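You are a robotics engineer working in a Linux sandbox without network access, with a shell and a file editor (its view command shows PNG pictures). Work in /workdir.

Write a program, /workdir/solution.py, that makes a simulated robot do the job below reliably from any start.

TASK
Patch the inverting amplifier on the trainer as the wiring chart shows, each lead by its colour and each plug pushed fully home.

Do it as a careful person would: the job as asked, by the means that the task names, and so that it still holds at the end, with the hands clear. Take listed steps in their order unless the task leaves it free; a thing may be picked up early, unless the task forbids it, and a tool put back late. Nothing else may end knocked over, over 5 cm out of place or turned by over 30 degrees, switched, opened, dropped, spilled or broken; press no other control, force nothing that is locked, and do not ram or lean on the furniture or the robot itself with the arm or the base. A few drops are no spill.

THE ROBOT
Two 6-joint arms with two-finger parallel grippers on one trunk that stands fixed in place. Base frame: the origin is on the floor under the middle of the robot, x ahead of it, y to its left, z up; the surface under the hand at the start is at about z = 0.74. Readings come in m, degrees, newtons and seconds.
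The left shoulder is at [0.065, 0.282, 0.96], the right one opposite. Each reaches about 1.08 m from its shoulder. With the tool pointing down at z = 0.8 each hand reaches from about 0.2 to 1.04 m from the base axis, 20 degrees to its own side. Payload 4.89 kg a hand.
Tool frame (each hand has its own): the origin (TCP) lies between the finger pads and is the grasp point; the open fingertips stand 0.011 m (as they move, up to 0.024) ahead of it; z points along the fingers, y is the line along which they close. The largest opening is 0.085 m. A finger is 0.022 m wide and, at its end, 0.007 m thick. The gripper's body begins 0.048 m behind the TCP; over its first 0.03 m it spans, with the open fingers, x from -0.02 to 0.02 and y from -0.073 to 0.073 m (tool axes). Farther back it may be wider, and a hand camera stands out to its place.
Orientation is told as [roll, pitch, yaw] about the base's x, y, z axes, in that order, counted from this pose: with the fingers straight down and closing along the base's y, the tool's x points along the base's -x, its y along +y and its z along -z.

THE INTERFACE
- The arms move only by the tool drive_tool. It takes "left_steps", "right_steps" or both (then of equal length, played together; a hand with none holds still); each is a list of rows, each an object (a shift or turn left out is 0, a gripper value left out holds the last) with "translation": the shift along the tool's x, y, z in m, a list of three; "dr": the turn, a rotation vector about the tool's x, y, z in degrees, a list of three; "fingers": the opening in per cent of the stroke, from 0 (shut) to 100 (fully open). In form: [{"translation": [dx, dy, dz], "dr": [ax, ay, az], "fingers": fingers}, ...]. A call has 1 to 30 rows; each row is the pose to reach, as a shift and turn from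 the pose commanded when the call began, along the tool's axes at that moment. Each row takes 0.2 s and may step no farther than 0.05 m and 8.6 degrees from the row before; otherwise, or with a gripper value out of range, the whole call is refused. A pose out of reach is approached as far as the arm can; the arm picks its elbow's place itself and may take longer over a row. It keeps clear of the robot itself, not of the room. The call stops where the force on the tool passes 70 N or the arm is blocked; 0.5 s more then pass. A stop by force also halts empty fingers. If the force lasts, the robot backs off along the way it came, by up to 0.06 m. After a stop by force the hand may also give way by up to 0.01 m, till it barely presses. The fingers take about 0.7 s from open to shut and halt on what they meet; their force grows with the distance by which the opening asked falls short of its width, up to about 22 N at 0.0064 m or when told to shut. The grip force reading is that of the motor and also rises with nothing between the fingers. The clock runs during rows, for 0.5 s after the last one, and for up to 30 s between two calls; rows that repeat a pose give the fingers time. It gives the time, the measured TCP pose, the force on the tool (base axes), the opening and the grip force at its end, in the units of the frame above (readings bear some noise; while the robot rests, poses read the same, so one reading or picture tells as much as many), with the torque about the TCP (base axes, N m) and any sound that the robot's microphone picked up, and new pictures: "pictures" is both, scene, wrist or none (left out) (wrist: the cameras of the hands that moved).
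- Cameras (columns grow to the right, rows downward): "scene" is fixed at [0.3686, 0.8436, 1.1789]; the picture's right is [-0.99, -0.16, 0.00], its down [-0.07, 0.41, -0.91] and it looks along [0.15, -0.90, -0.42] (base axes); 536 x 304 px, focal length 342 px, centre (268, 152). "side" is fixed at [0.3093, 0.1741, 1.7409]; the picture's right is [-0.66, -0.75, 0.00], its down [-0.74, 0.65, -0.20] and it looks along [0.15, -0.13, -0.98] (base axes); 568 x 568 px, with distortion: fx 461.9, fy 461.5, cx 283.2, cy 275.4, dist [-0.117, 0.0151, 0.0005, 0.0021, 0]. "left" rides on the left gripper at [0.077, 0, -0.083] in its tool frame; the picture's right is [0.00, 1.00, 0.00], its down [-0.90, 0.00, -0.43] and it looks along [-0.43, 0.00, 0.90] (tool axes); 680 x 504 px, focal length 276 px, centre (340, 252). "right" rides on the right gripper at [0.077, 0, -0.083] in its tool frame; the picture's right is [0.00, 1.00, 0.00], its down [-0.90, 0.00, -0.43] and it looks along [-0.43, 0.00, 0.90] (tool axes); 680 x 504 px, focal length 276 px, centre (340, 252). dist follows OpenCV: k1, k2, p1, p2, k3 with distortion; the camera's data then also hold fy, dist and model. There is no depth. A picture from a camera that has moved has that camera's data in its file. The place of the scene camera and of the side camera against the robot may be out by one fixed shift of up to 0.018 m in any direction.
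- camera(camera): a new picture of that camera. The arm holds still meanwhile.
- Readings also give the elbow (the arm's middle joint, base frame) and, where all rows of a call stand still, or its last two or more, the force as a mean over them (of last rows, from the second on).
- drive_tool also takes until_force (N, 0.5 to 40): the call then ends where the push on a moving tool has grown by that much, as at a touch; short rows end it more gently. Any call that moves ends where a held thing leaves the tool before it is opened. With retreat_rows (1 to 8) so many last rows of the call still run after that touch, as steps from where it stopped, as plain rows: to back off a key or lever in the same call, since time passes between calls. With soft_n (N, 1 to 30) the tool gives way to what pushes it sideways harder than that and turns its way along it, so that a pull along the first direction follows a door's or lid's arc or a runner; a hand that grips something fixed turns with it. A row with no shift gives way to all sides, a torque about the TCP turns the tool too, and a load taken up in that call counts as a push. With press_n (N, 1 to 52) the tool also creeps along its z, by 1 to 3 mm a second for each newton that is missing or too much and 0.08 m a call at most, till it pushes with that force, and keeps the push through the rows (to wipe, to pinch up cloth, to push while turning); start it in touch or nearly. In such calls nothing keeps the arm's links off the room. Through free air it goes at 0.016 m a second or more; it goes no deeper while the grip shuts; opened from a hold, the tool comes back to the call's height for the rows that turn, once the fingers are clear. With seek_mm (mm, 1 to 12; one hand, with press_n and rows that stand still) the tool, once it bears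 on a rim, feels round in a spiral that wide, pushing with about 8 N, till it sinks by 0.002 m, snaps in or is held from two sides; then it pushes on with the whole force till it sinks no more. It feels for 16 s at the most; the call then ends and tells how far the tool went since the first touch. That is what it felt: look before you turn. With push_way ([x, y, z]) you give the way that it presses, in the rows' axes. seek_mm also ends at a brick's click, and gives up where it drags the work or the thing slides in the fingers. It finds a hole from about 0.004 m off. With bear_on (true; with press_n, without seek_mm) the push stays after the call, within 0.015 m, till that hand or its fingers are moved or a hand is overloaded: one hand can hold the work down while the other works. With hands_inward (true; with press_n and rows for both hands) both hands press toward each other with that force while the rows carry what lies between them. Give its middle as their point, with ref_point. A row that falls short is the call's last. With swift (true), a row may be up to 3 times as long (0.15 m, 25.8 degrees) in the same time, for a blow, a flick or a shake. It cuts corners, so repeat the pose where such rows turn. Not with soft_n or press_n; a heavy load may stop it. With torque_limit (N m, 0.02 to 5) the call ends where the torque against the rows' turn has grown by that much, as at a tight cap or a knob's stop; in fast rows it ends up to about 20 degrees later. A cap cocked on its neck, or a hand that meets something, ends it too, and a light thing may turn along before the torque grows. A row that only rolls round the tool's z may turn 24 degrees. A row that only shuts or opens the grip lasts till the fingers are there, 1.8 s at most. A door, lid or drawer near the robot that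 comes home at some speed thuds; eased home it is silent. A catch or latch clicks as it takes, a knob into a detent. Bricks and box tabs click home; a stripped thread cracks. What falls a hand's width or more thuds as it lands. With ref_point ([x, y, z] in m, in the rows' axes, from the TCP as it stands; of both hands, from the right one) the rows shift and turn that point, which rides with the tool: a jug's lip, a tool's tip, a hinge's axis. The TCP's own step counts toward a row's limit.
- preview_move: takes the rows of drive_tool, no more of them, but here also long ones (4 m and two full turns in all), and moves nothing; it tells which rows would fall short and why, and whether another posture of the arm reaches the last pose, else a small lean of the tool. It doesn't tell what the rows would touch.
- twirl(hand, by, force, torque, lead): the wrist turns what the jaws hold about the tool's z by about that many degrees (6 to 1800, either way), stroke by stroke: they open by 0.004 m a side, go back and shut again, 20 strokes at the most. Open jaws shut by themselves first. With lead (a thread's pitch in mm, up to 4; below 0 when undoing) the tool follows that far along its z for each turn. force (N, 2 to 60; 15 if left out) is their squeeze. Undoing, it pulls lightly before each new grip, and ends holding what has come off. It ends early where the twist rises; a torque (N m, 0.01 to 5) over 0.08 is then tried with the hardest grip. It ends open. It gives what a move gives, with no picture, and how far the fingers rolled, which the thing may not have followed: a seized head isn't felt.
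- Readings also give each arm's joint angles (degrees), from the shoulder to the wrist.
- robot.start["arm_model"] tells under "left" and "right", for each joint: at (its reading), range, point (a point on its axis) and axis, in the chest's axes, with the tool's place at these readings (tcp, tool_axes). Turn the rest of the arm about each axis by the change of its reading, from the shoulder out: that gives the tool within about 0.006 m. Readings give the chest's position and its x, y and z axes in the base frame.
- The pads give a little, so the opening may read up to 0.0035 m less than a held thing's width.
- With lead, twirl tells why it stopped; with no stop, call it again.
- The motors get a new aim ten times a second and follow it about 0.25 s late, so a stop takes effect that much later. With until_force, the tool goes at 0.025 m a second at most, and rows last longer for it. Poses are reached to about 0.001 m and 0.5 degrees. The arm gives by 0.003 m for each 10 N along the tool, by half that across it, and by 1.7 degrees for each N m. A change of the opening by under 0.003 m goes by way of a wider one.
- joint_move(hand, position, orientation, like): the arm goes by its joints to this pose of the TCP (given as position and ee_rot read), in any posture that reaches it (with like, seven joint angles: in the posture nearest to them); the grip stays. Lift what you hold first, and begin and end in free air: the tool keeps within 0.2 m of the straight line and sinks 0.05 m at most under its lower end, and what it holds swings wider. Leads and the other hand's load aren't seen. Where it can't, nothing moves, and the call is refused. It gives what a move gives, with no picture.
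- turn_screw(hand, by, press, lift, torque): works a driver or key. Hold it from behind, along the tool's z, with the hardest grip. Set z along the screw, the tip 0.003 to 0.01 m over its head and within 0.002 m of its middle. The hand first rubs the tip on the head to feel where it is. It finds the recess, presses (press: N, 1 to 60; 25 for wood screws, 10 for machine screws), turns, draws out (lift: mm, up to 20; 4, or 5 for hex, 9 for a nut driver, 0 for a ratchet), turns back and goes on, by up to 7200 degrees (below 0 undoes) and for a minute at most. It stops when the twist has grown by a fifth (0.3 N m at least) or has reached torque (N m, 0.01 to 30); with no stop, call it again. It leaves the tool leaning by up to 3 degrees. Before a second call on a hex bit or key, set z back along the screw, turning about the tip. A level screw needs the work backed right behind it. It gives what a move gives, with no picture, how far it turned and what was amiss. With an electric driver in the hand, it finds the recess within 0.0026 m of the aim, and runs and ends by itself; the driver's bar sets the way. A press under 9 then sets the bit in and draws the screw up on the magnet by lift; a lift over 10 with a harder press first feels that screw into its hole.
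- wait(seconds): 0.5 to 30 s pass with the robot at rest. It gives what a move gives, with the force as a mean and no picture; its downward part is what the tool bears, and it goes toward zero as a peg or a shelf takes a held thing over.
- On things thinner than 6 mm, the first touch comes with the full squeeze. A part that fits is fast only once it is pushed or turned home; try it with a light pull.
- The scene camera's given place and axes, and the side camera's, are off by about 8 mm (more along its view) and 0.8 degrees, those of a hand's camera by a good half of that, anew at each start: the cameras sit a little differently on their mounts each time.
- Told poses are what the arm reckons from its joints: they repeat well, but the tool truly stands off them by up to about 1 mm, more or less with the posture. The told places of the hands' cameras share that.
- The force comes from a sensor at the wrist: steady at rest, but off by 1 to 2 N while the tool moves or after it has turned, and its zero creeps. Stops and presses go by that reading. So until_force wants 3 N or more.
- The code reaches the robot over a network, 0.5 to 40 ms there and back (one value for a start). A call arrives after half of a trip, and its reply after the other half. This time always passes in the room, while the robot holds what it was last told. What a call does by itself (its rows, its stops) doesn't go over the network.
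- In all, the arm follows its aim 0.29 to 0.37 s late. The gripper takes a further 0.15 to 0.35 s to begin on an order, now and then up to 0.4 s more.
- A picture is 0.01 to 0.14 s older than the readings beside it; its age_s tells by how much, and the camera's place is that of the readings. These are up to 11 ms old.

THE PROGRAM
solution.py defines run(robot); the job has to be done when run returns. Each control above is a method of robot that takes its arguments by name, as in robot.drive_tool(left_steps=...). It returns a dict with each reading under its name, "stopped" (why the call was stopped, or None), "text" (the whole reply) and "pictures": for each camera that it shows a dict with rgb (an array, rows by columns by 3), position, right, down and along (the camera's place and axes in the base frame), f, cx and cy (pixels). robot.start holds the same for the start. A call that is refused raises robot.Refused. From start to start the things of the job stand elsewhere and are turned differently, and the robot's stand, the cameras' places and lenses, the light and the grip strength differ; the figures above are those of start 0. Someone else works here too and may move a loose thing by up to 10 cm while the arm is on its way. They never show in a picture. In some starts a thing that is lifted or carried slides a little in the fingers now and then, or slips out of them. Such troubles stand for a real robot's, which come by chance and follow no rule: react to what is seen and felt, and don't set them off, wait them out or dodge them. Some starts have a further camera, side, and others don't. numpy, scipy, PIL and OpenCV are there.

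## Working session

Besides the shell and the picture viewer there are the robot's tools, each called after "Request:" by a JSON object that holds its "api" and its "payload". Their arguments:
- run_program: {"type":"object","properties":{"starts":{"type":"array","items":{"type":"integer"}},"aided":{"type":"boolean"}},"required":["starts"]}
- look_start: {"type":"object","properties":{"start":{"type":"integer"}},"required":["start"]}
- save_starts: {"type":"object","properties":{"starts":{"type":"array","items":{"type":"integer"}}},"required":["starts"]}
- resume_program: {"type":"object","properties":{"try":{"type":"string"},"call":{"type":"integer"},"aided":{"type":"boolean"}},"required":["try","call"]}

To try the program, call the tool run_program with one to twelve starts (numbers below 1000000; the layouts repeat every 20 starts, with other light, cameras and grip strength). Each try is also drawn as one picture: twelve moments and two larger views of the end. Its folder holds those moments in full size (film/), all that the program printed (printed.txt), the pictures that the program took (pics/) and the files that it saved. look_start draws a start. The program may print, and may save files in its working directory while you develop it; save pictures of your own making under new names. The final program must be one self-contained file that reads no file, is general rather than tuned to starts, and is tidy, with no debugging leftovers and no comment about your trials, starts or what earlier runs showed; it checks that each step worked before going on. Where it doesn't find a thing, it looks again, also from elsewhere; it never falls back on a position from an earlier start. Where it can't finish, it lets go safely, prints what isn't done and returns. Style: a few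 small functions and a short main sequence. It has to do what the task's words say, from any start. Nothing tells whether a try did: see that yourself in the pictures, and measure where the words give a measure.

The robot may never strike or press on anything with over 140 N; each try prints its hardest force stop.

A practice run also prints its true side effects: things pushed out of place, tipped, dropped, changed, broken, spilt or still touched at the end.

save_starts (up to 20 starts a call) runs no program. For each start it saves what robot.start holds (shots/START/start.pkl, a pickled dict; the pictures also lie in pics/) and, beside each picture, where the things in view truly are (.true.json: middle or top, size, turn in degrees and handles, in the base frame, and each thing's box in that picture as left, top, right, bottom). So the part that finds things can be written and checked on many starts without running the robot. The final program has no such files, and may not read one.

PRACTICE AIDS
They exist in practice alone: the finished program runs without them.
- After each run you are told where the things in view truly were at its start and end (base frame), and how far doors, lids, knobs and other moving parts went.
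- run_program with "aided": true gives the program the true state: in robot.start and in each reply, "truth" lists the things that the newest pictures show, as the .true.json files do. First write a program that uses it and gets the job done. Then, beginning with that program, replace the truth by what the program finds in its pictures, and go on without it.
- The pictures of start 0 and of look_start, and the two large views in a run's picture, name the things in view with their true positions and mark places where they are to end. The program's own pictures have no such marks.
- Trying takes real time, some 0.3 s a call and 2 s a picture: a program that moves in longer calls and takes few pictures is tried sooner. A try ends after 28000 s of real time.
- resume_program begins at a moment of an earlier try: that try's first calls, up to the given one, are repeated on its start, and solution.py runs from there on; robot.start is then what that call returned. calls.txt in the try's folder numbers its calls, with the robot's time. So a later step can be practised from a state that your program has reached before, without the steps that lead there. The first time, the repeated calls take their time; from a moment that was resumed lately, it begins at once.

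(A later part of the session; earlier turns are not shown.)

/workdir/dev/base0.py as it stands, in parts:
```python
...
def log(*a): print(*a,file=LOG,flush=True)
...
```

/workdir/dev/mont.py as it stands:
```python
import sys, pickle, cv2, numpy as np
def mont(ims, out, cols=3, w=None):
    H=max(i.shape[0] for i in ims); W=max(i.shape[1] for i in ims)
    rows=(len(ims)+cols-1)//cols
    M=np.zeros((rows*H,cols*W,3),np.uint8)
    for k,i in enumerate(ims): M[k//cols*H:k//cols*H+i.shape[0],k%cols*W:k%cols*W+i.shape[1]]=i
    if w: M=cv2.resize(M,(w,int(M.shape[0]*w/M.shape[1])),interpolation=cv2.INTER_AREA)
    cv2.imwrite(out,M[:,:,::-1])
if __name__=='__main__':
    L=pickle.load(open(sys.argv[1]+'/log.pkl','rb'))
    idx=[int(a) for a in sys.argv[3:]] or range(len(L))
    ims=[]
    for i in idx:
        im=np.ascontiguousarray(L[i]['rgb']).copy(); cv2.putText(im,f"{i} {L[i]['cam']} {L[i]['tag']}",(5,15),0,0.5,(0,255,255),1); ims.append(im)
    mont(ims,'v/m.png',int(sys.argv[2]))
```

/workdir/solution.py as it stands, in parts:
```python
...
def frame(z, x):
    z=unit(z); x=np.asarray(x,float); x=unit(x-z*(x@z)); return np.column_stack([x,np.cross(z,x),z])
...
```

View /workdir/v/m.png

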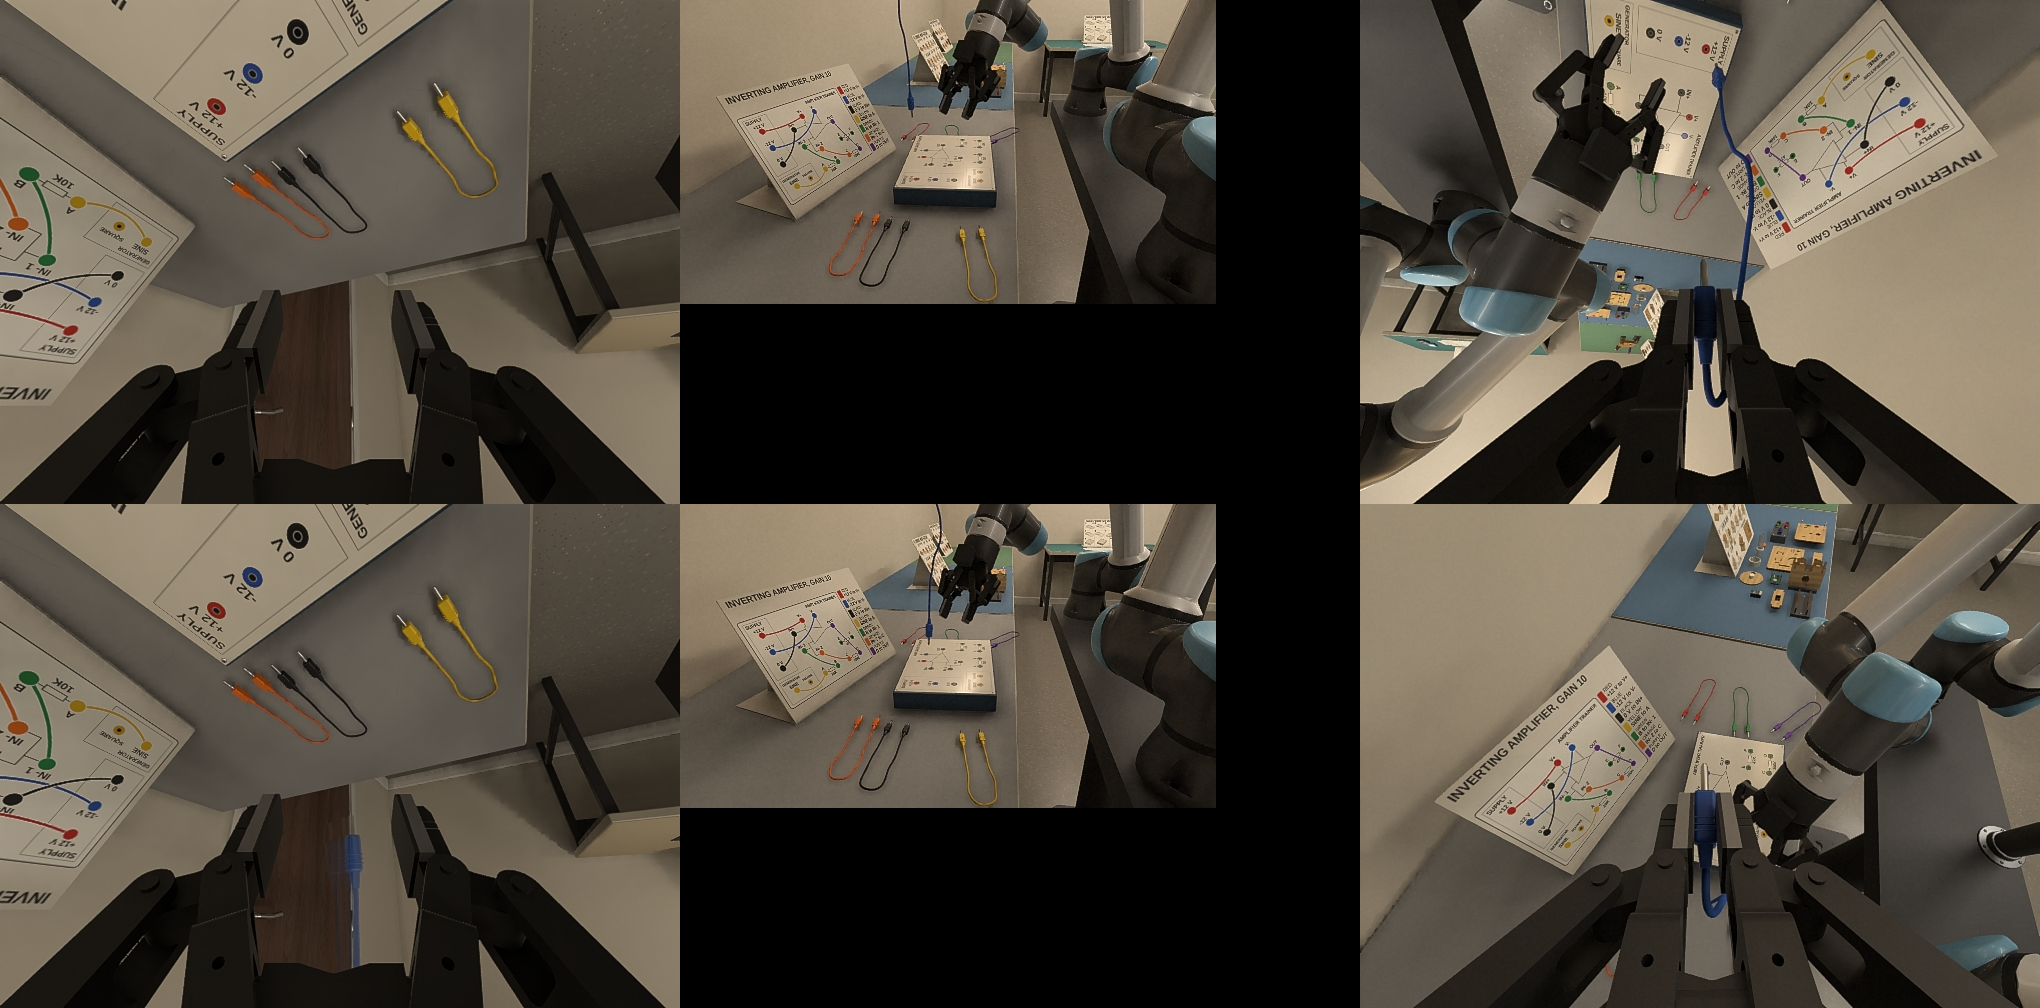

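```bash
cd /workdir; python - <<'EOF'
import pickle,sys,numpy as np,cv2,json,glob
L=pickle.load(open('runs/005_start0/log.pkl','rb'))
for i in range(10,16):
    im=L[i]['rgb'].astype(int)[300:400,290:400]; m=(im[...,2]-im[...,0]>25).astype('u1'); m=cv2.morphologyEx(m,cv2.MORPH_OPEN,np.ones((9,9)))
    y,x=np.nonzero(m); print(i,x.mean(),y.mean(),len(x))
for i in range(20):
    th={}
    for f in glob.glob(f'shots/{i}/pics/*.true.json'):
        for t in json.load(open(f))['things']:
            if 'plug' in t['name']: th[(t['name'],tuple(t['centre']))]=t
    print(i,' '.join(f"{k[0][:3]}({k[1][0]:.2f},{k[1][1]:.2f},{t['yaw']:.0f}{'' if k[1][2]==0.745 else ',z%.3f'%k[1][2]})" for k,t in sorted(th.items())))
EOF
grep -n "" runs/005_start0/calls.txt | tail -16 | tr '\n' ';'
```

```text
10 43.87044534412956 56.56275303643725 494
11 56.719141323792485 53.58139534883721 559
12 62.21869488536155 51.64902998236332 567
13 63.828618968386024 53.55574043261231 601
14 63.717990275526745 53.236628849270666 617
15 63.689490445859875 52.93471337579618 628
0 bla(0.54,0.29,79) bla(0.58,0.29,98) blu(0.46,0.28,107) blu(0.50,0.29,92) gre(0.49,-0.19,93) gre(0.53,-0.18,110) red(0.65,-0.18,87) red(0.69,-0.19,85) yel(0.39,0.30,113) yel(0.42,0.31,98)
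1 bla(0.50,0.41,59) bla(0.54,0.39,77) blu(0.41,0.37,97) blu(0.45,0.36,82) gre(0.43,-0.10,65) gre(0.47,-0.11,90) red(0.64,-0.05,67) red(0.67,-0.07,65) yel(0.33,0.44,73) yel(0.36,0.42,58)
2 bla(0.50,0.27,84) bla(0.54,0.28,103) blu(0.42,0.31,100) blu(0.46,0.31,85) gre(0.44,-0.22,85) gre(0.48,-0.22,101) red(0.53,-0.24,96) red(0.57,-0.24,95) yel(0.32,0.30,138) yel(0.36,0.33,130)
3 bla(0.46,0.35,77) bla(0.50,0.35,96) blu(0.30,0.25,65) blu(0.34,0.23,61) gre(0.45,-0.13,90) gre(0.48,-0.12,107) red(0.57,-0.13,106) red(0.61,-0.12,105) yel(0.33,0.37,106) yel(0.37,0.38,100)
4 bla(0.55,0.39,90) bla(0.59,0.39,109) blu(0.45,0.34,99) blu(0.49,0.34,84) gre(0.49,-0.13,83) gre(0.53,-0.13,-180) red(0.57,-0.15,-113) red(0.61,-0.14,85) yel(0.35,0.42,86) yel(0.39,0.41,71)
5 bla(0.59,0.29,78) bla(0.63,0.29,96) blu(0.50,0.25,-165) blu(0.54,0.26,149) gre(0.55,-0.21,89) gre(0.59,-0.20,106) red(0.62,-0.22,92) red(0.66,-0.22,91) yel(0.39,0.27,98) yel(0.43,0.27,-101)
6 bla(0.60,0.34,85) bla(0.64,0.35,104) blu(0.49,0.37,103) blu(0.54,0.37,88) gre(0.54,-0.14,98) gre(0.58,-0.12,114) red(0.69,-0.12,92) red(0.73,-0.12,91) yel(0.41,0.39,103) yel(0.45,0.39,88)
7 bla(0.64,0.24,92) bla(0.68,0.24,110) blu(0.55,0.21,119) blu(0.59,0.22,105) gre(0.60,-0.27,110) gre(0.65,-0.26,99) red(0.70,-0.29,-132) red(0.72,-0.30,64) yel(0.46,0.20,140) yel(0.49,0.21,126)
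8 bla(0.44,0.37,-95) bla(0.48,0.36,-170) blu(0.35,0.36,31) blu(0.39,0.34,-6) gre(0.39,-0.20,91) gre(0.43,-0.22,-156) red(0.49,-0.17,79) red(0.53,-0.18,117) yel(0.26,0.37,112) yel(0.30,0.38,97)
9 bla(0.55,0.35,78) bla(0.59,0.35,96) blu(0.45,0.33,99) blu(0.49,0.33,84) gre(0.50,-0.14,163) gre(0.54,-0.13,-176) red(0.63,-0.17,-144) red(0.67,-0.18,96) yel(0.35,0.35,95) yel(0.39,0.35,80)
10 bla(0.50,0.38,101) bla(0.54,0.40,119) blu(0.39,0.38,104) blu(0.43,0.38,89) gre(0.44,-0.10,80) gre(0.48,-0.10,97) red(0.54,-0.13,110) red(0.58,-0.12,109) yel(0.30,0.40,88) yel(0.34,0.39,73)
11 bla(0.59,0.21,95) bla(0.63,0.21,-94) blu(0.52,0.21,179) blu(0.56,0.21,137) gre(0.55,-0.30,112) gre(0.58,-0.28,134) red(0.66,-0.27,-167) red(0.70,-0.27,158) yel(0.40,0.25,89) yel(0.44,0.24,-136)
12 bla(0.54,0.39,67) bla(0.58,0.38,108) blu(0.45,0.42,-63) blu(0.49,0.42,84) gre(0.48,-0.07,64) gre(0.52,-0.08,81) red(0.59,-0.11,58) red(0.62,-0.13,57) yel(0.36,0.40,50) yel(0.39,0.40,-7)
13 bla(0.49,0.23,119) bla(0.53,0.24,133) blu(0.40,0.23,13) blu(0.44,0.25,29) gre(0.45,-0.27,67) gre(0.49,-0.28,83) red(0.54,-0.24,111) red(0.57,-0.23,110) yel(0.31,0.28,72) yel(0.35,0.27,101)
14 bla(0.45,0.32,89) bla(0.49,0.33,107) blu(0.37,0.35,103) blu(0.41,0.35,88) gre(0.39,-0.15,59) gre(0.42,-0.17,75) red(0.56,-0.15,88) red(0.60,-0.15,86) yel(0.24,0.34,103) yel(0.28,0.35,87)
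15 bla(0.65,0.39,89) bla(0.69,0.40,108) blu(0.57,0.42,105) blu(0.61,0.43,90) gre(0.59,-0.09,23) gre(0.63,-0.09,22) red(0.69,-0.09,78) red(0.72,-0.10,80) yel(0.45,0.37,117) yel(0.48,0.39,103)
16 bla(0.48,0.36,56) bla(0.52,0.35,74) blu(0.40,0.33,90) blu(0.43,0.32,76) gre(0.45,-0.14,-117) gre(0.48,-0.14,105) red(0.53,-0.18,68) red(0.56,-0.20,72) yel(0.30,0.37,90) yel(0.34,0.37,74)
17 bla(0.49,0.31,70) bla(0.53,0.30,89) blu(0.42,0.28,101) blu(0.46,0.28,86) gre(0.44,-0.21,78) gre(0.48,-0.21,94) red(0.54,-0.22,81) red(0.58,-0.23,80) yel(0.34,0.31,97) yel(0.39,0.31,82)
18 bla(0.57,0.42,84) bla(0.61,0.42,102) blu(0.48,0.41,98) blu(0.52,0.41,83) gre(0.53,-0.11,79) gre(0.57,-0.11,95) red(0.62,-0.15,112) red(0.66,-0.14,110) yel(0.41,0.38,92) yel(0.45,0.38,76)
19 bla(0.40,0.19,65) bla(0.44,0.18,83) blu(0.35,0.27,95) blu(0.39,0.27,80) gre(0.40,-0.28,60) gre(0.43,-0.30,76) red(0.51,-0.27,76) red(0.55,-0.28,74) yel(0.25,0.20,-131) yel(0.29,0.23,-160)
26:26 35.6 s camera;27:27 40.8 s drive_tool;28:28 40.8 s camera;29:29 41.9 s wait;30:30 41.9 s camera;31:31 42.9 s wait;32:32 42.9 s camera;33:33 44.0 s wait;34:34 44.0 s camera;35:35 45.0 s wait;36:36 45.0 s camera;37:37 49.5 s wait;38:38 49.5 s camera;39:39 54.1 s wait;40:40 54.1 s camera;41:41 54.1 s camera;
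```

```bash
cd /workdir; df -h . | tail -1; mkdir -p src; cat > src/10_base.py <<'EOF'
"""Patch the amplifier trainer as its wiring chart shows.

One hand picks up a plug and lifts the lead, the other takes the plug that hangs
down, and the two plugs are then pushed into their sockets one after the other.
"""
from dataclasses import dataclass, replace
from itertools import combinations, product

import cv2
import numpy as np
from scipy.optimize import least_squares
from scipy.spatial.transform import Rotation

MM = 0.001
UP = np.array([0.0, 0.0, 1.0])
SIDE = {"left": 1, "right": -1}
OTHER = {"left": "right", "right": "left"}

# The trainer: sockets in mm from the middle of its face, x to its far edge and y to its left.
SOCKETS = {
    "+12 V": (70, 125), "-12 V": (25, 125), "0 V": (-20, 125), "SINE": (-82, 125),
    "SQUARE": (-82, 80), "A": (-82, 25), "B": (-82, -25), "C": (-82, -75), "D": (-82, -125),
    "E": (-30, -80), "F": (-30, -130), "IN- 1": (-5, 45), "IN- 2": (-30, 0), "IN+": (45, 45),
    "V+": (70, 0), "V-": (70, -45), "OUT": (25, -85),
}
LAYOUT = np.array([(x, y, 0) for x, y in SOCKETS.values()]) * MM
TRAINER_SIZE = np.array([0.24, 0.34, 0.05])
RING_RADIUS = 7.1 * MM
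TABLE_GUESS = 0.74

# The hand, in its tool frame.
CAMERA_AT = np.array([0.077, 0.0, -0.083])
CAMERA_LEAN = 25.4


class Trouble(Exception):
    """A step did not work out."""


# ---------------------------------------------------------------- geometry

def unit(v):
    return v / np.linalg.norm(v, axis=-1, keepdims=True)


def wrap(angle):
    return (angle + 180.0) % 360.0 - 180.0


def level(heading):
    """The level unit vector with this heading."""
    return np.array([np.cos(np.radians(heading)), np.sin(np.radians(heading)), 0.0])


def heading_of(v):
    return np.degrees(np.arctan2(v[1], v[0]))


def turn(order, *angles):
    return Rotation.from_euler(order, np.squeeze(angles), degrees=True).as_matrix()


@dataclass(frozen=True, eq=False)
class Frame:
    """A place and three axes (as columns) in the base frame."""
    at: np.ndarray
    axes: np.ndarray

    def world(self, points):
        return self.at + np.asarray(points) @ self.axes.T

    def local(self, points):
        return (np.asarray(points) - self.at) @ self.axes

    def nudged(self, shift, rotation=(0, 0, 0)):
        """The frame after a shift and a rotation vector, both in its own axes."""
        return Frame(self.world(shift), self.axes @ Rotation.from_rotvec(rotation).as_matrix())

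    def shifted(self, shift):
        return Frame(self.at + shift, self.axes)


FINGERS_DOWN = np.diag([-1.0, 1.0, -1.0])


def tool_pose(place, heading, pitch, roll=0.0, point=(0, 0, 0)):
    """The pose with a tool point at a place, the fingers leaning by pitch toward the heading."""
    axes = turn("yxz", -pitch, roll, heading) @ FINGERS_DOWN
    return Frame(np.asarray(place) - axes @ point, axes)


def tool_angles(pose):
    """Heading, pitch and roll of a tool pose."""
    lean, roll, heading = Rotation.from_matrix(pose.axes @ FINGERS_DOWN).as_euler("yxz", degrees=True)
    return np.array([heading, -lean, roll])


def viewpoint(target, heading, slant, distance):
    """The tool pose whose camera faces the target, looking this slant off straight down."""
    ray = level(heading) * np.sin(np.radians(slant)) - UP * np.cos(np.radians(slant))
    return tool_pose(target - ray * distance, heading, slant - CAMERA_LEAN, point=CAMERA_AT)


def between(a, b, share):
    """The tool pose this share of the way from a to b."""
    angles = tool_angles(a) * (1 - share) + tool_angles(b) * share
    return tool_pose(a.at * (1 - share) + b.at * share, *angles)


@dataclass(eq=False)
class View:
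    """A picture with its camera's frame (right, down, along)."""
    hand: str
    rgb: np.ndarray
    eye: Frame
    focal: float
    centre: np.ndarray

    def pixels(self, points):
        p = self.eye.local(points)
        return self.centre + self.focal * p[..., :2] / np.maximum(p[..., 2:], MM)

    def ray(self, pixel):
        return unit(self.eye.axes @ np.append((pixel - self.centre) / self.focal, 1.0))

    def sample(self, image, points):
        """An image's values at a two-dimensional array of points."""
        return cv2.remap(image, self.pixels(points).astype(np.float32), None, cv2.INTER_LINEAR)

    def flat(self, image, plane, reach, step):
        """The image as it lies on a frame's x-y plane; rows run along x, columns along y."""
        ticks = np.arange(-round(reach / step), round(reach / step) + 1) * step
        x, y = np.meshgrid(ticks, ticks, indexing="ij")
        return self.sample(image, plane.world(np.dstack([x, y, 0 * x])))


# ---------------------------------------------------------------- arms and cameras

class Arms:
    """The robot's two hands, moved by poses in the base frame."""

    def __init__(self, robot):
        self.robot = robot
        self.reading = robot.start
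        self.mount_error = {hand: np.zeros(6) for hand in SIDE}

    def pose(self, hand):
        axes = turn("xyz", *self.reading[hand + "_ee_rot"]) @ FINGERS_DOWN
        return Frame(np.array(self.reading[hand + "_position"]), axes)

    def force(self, hand):
        return np.array(self.reading[hand + "_force"])

    def width(self, hand):
        return self.reading[hand + "_grip_width"]

    def play(self, paths, fingers=None, **options):
        """Run one call through each hand's list of poses."""
        steps = {}
        for hand, path in paths.items():
            start = self.pose(hand)
            grip = {} if fingers is None else {"fingers": min(100.0, fingers / 0.085 * 100)}
            steps[hand + "_steps"] = [
                {"translation": start.local(pose.at).tolist(),
                 "dr": Rotation.from_matrix(start.axes.T @ pose.axes).as_rotvec(degrees=True).tolist(),
                 **grip} for pose in path]
        self.reading = self.robot.drive_tool(**steps, **options)

    def move(self, *stations, step=0.04, fingers=None):
        """Go through the stations, each a dict of poses by hand, and come to rest."""
        paths = {hand: [self.pose(hand)] for station in stations for hand in station}
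        for station in stations:
            legs = {hand: (path[-1], station.get(hand, path[-1])) for hand, path in paths.items()}
            rows = 1 + int(max(max(np.linalg.norm(b.at - a.at) / step,
                                   np.linalg.norm(tool_angles(b) - tool_angles(a)) / 7.0)
                               for a, b in legs.values()))
            for hand, (a, b) in legs.items():
                paths[hand] += [between(a, b, (i + 1) / rows) for i in range(rows)]
        paths = {hand: path[1:] + path[-1:] for hand, path in paths.items()}
        for first in range(0, max(map(len, paths.values())), 30):
            part = {hand: path[first:first + 30] for hand, path in paths.items()}
            self.play(part, fingers)
            if self.reading["stopped"]:
                raise Trouble(f"a move was stopped: {self.reading['stopped']}")
            for hand, path in part.items():
                if np.linalg.norm(self.pose(hand).at - path[-1].at) > 0.009:
                    raise Trouble(f"the {hand} hand fell short of its aim")

    def grip(self, hand, opening):
        self.play({hand: [self.pose(hand)] * 3}, opening)

    def wait(self, seconds):
        self.reading = self.robot.wait(seconds=seconds)

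    def look(self, hand):
        shot = self.robot.camera(camera=hand)["pictures"][hand]
        axes = Rotation.from_matrix(np.column_stack([shot["right"], shot["down"], shot["along"]]))
        eye = Frame(np.array(shot["position"]), axes.as_matrix())
        return View(hand, np.asarray(shot["rgb"], np.float32), eye.nudged(*np.split(self.mount_error[hand], 2)),
                    shot["f"], np.array([shot["cx"], shot["cy"]]) - 0.5)

    def look_from(self, hand, pose, fingers=None):
        self.move({hand: pose}, fingers=fingers)
        return self.look(hand)


EOF
cat > src/20_panel.py <<'EOF'
# ---------------------------------------------------------------- finding the trainer

def disc_match(image, radius):
    """How much each pixel's surroundings look like a dark disc of this radius in pixels."""
    half = round(radius * 1.35)
    x, y = np.mgrid[-half:half + 1, -half:half + 1]
    disc = np.clip(np.hypot(x, y) - radius, -1, 1).astype(np.float32)
    return np.pad(cv2.matchTemplate(image, disc, cv2.TM_CCOEFF_NORMED), half)


def find_layout(view, plane, scale=1.0, turns=range(-60, 61)):
    """Search a plane for the pattern of the sockets; give the number matched and its frame."""
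    match = disc_match(view.flat(view.rgb.min(axis=2), plane, 0.4, MM), RING_RADIUS * scale / MM)
    peaks = (match > 0.55) & (match == cv2.dilate(match, np.ones((9, 9))))
    nearness = np.exp(-(cv2.distanceTransform(np.uint8(~peaks), cv2.DIST_L2, 3) / 5.0) ** 2)[::2, ::2]
    best = (0.0, plane)
    for angle in turns:
        cells = np.round(LAYOUT @ turn("z", angle).T * scale / (2 * MM)).astype(int)
        votes = sum(nearness[80 + i:320 + i, 80 + j:320 + j] for i, j, _ in cells)
        if votes.max() > best[0]:
            i, j = np.unravel_index(votes.argmax(), votes.shape)
            best = (votes.max(), plane.nudged(np.array([i - 120, j - 120, 0]) * 2 * MM, np.radians(angle) * UP))
    return best


def find_ring(view, plane, slack):
    """The middle of the socket ring within slack of a frame's origin, or None."""
    step = 0.25 * MM
    reach = RING_RADIUS * 1.4 + slack
    grey = view.rgb.min(axis=2)
    match = disc_match(view.flat(grey, plane, reach, step), RING_RADIUS / step)
    if match.max() < 0.55:
        return None
    cell = np.array(np.unravel_index(match.argmax(), match.shape)) - len(match) // 2
    plane = plane.nudged(np.append(cell * step, 0))
    spokes = np.array([level(a) for a in np.arange(0, 360, 7.5)])
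    radii = np.linspace(RING_RADIUS - 2.2 * MM, RING_RADIUS + 2.2 * MM, 45)
    profiles = view.sample(grey, plane.world(spokes[:, None] * radii[:, None]))
    inner = profiles[:, :6].mean(axis=1, keepdims=True)
    rise = np.maximum(profiles[:, -6:].mean(axis=1, keepdims=True) - inner, 1.0)
    edge = radii[-1] - np.clip((profiles - inner) / rise, 0, 1).mean(axis=1) * np.ptp(radii)
    clean = (rise[:, 0] > 12) & (abs(rise[:, 0] / np.median(rise) - 1) < 0.25)
    terms = spokes + UP
    for limit in (0.8 * MM, 0.5 * MM, 0.4 * MM):
        if clean.sum() < 30:
            return None
        circle = np.linalg.lstsq(terms[clean], edge[clean], rcond=None)[0]
        clean &= abs(terms @ circle - edge) < limit
    return plane.world([circle[0], circle[1], 0])


def find_rings(view, panel, slack):
    """The sockets that a view shows clearly: their places on the panel and their pixels."""
    places, pixels = [], []
    for place in LAYOUT:
        middle = find_ring(view, panel.nudged(place), slack)
        if middle is not None:
            places.append(place)
            pixels.append(view.pixels(middle))
    return np.reshape(places, (-1, 3)), np.reshape(pixels, (-1, 2))


def rest_pose(panel, hand):
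    return tool_pose([0.46, panel.at[1] + SIDE[hand] * 0.36, panel.at[2] + 0.27], 0, 0)


def spot_trainer(arms):
    """A first, rough frame of the trainer's face."""
    for hand, x, y in (("left", 0.48, 0.15), ("right", 0.48, -0.1), ("left", 0.6, 0.3), ("right", 0.6, -0.3)):
        arms.move({hand: tool_pose([x, y, 1.06], 0, -10),
                   OTHER[hand]: tool_pose([0.48, -SIDE[hand] * 0.35, 1.08], 0, 0)})
        plane = Frame(np.array([x + 0.03, y / 2, TABLE_GUESS + TRAINER_SIZE[2]]), np.eye(3))
        count, panel = find_layout(arms.look(hand), plane)
        if count > 8:
            return panel
    raise Trouble("the trainer is not to be seen")


def calibrate(arms, panel):
    """View the sockets from all round to learn how the cameras sit; give the face's exact frame."""
    sightings = []
    for hand, side in SIDE.items():
        arms.move({OTHER[hand]: rest_pose(panel, OTHER[hand])})
        for heading, slant, distance in ((70, -15, 0.21), (0, 0, 0.30), (0, 5, 0.18), (0, 42, 0.21),
                                         (-50, 45, 0.21), (-90, 30, 0.21), (-90, 0, 0.24)):
            view = arms.look_from(hand, viewpoint(panel.at, side * heading, slant, distance))
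            count, seen = find_layout(view, panel, turns=range(-4, 5))
            if count > 5:
                sightings.append((view, *find_rings(view, seen, 7 * MM)))

    def unpack(x):
        return panel.nudged(x[:3], x[3] * UP), {"left": x[4:10], "right": x[10:]}

    def misfit(x):
        face, errors = unpack(x)
        misses = [replace(view, eye=view.eye.nudged(*np.split(errors[view.hand], 2))).pixels(face.world(places)) - pixels
                  for view, places, pixels in sightings]
        return np.append(np.concatenate(misses), x[4:] * 50)

    fit = least_squares(misfit, np.zeros(16), loss="soft_l1", f_scale=0.5, x_scale=MM)
    if len(sightings) < 8 or np.median(abs(fit.fun)) > 1.0:
        raise Trouble("the pictures of the trainer do not agree")
    panel, arms.mount_error = unpack(fit.x)
    return panel


EOF
cat > dev/debug.py <<'EOF'


# ======================= development wrapper
import pickle as _pk, time as _tm, traceback as _tb, functools as _ft
np.set_printoptions(precision=4, suppress=True, linewidth=200)
_LOG = open('log.txt', 'w'); _V = []; _N = [0]; _STACK = []; _NOTES = []
def log(*a): print(f'[{_N[0]}]', *a, file=_LOG, flush=True)
class _Spy:
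    def __init__(s, r): s._r = r; s.start = r.start; s.Refused = r.Refused
    def __getattr__(s, n):
        f = getattr(s._r, n)
        def g(**k):
            r = f(**k); _N[0] += 1
            if n == 'drive_tool':
                ex = {a: b for a, b in r.items() if not a.startswith(('left_', 'right_', 'chest', 'left joints', 'right joints')) and a not in ('stopped', 'text', 'clock', 'pictures', 'truth')}
                log('  drive t%.0f' % r['clock'], ' | '.join(f"{h[0]} {r[h+'_position']} F{r[h+'_force']} w{r[h+'_grip_width']}" for h in SIDE if h + '_steps' in k),
                    {a: b for a, b in k.items() if 'steps' not in a} or '', r['stopped'] or '', ex or '')
            if 'truth' in r and n == 'camera': _NOTES.append(('truth', len(_V), r['truth']))
            return r
        return g
_look = Arms.look
def _look2(self, hand):
    v = _look(self, hand); v.n = len(_V)
    _V.append(dict(hand=hand, at=v.eye.at, axes=v.eye.axes, f=v.focal, c=v.centre, tag='/'.join(_STACK), call=_N[0],
                   white=getattr(self, 'white', {}).get(hand), poses={h: (self.pose(h).at, self.pose(h).axes) for h in SIDE}, width={h: self.width(h) for h in SIDE}))
    log('  pic', v.n, hand); return v
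Arms.look = _look2
def _short(x):
    if isinstance(x, Frame): return f'F({x.at} z{np.round(x.axes[:,2],2)} h{heading_of(x.axes[:,0]):.1f})'
    if isinstance(x, View): return f'V{getattr(x,"n","")}'
    if isinstance(x, (list, tuple)): return '[' + ', '.join(map(_short, x)) + ']'
    if isinstance(x, dict): return '{' + ', '.join(f'{k}: {_short(v)}' for k, v in x.items()) + '}'
    if isinstance(x, (float, np.floating)): return '%.4g' % x
    if isinstance(x, (str, int, bool, np.bool_, np.ndarray, type(None))): return str(x)
    return '.'
def _trace(owner, name):
    f = owner[name] if isinstance(owner, dict) else getattr(owner, name)
    @_ft.wraps(f)
    def g(*a, **k):
        log('>', name, _short(a)); _STACK.append(name + ''.join(':' + x for x in a if isinstance(x, str) and x not in SIDE)); t = _tm.process_time()
        try:
            r = f(*a, **k); log('<', name, _short(r), 'cpu%.1f' % (_tm.process_time() - t)); return r
        except Exception as e:
            log('! ', name, repr(e)); raise
        finally: _STACK.pop()
    if isinstance(owner, dict): owner[name] = g
    else: setattr(owner, name, g)
for _n in TRACE:
    if '.' in _n:
        if _n.split('.')[0] in globals() and hasattr(globals()[_n.split('.')[0]], _n.split('.')[1]): _trace(globals()[_n.split('.')[0]], _n.split('.')[1])
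    elif _n in globals(): _trace(globals(), _n)
_run = run
def run(robot):
    t = _tm.time()
    try: _run(_Spy(robot))
    except Exception: log(_tb.format_exc()); print(_tb.format_exc()[-400:])
    finally:
        log('real %.0f cpu %.0f' % (_tm.time() - t, _tm.process_time())); _pk.dump((_V, _NOTES), open('views.pkl', 'wb'))
EOF
cat > dev/e5.py <<'EOF'
TRACE=['spot_trainer','calibrate','find_layout']
def run(robot):
    arms=Arms(robot)
    panel=calibrate(arms,spot_trainer(arms))
    log(arms.mount_error); _NOTES.append(('panel',panel.at,panel.axes,arms.mount_error))
    arms.look_from('right',viewpoint(panel.world([0.28,0,0.07]),10,55,0.36))
    arms.move({h:rest_pose(panel,h) for h in SIDE})
    arms.look_from('left',viewpoint(panel.world([0.28,0,0.07]),-40,55,0.40))
    for dx,sl in ((-0.06,0),(0.04,5)):
        arms.move({h:viewpoint(panel.world([dx,SIDE[h]*0.30,-0.05]),0,sl,0.30) for h in SIDE})
        for h in SIDE: arms.look(h)
    arms.wait(5)
    for h in SIDE: arms.look(h)
EOF
cat > dev/tools.py <<'EOF'
import pickle,glob,sys,os,cv2,numpy as np
sys.path.insert(0,'/workdir/dev')
from mont import mont
np.set_printoptions(precision=4,suppress=True,linewidth=200)
exec(''.join(open(f).read() for f in sorted(glob.glob('/workdir/src/*.py'))))
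class Run:
    def __init__(s,d):
        s.d=d if os.path.exists(d) else '/workdir/runs/'+d
        s.V,s.notes=pickle.load(open(s.d+'/views.pkl','rb'))
        s.files=sorted([f for f in glob.glob(s.d+'/pics/*.png') if not os.path.basename(f).startswith('000_')],key=lambda f:int(os.path.basename(f).split('_')[0]))
    def view(s,i):
        v=s.V[i]
        f=f'{s.d}/own/{i%len(s.V)}.png'
        if not os.path.exists(f): f=s.files[i]
        w=View(v['hand'],cv2.imread(f)[:,:,::-1].astype('f4'),Frame(v['at'],v['axes']),v['f'],v['c']); w.n=i
        w.white=v.get('white'); w.tool=Frame(*v['poses'][v['hand']]); w.opening=v['width'][v['hand']]
        return w
    def im(s,i):
        im=np.ascontiguousarray(s.view(i).rgb.astype('u1')); cv2.putText(im,f"{i} {s.V[i]['hand']} {s.V[i]['tag'][-60:]}",(5,15),0,0.5,(0,255,255),1); return im
if __name__=='__main__':
    r=Run(sys.argv[1]); mont([r.im(int(i)) for i in sys.argv[3:]],'/workdir/v/m.png',int(sys.argv[2]))
EOF
cat src/*.py dev/e5.py dev/debug.py > solution.py
```

```text
/dev/vda        252G  1.8G   80G   3% /
```

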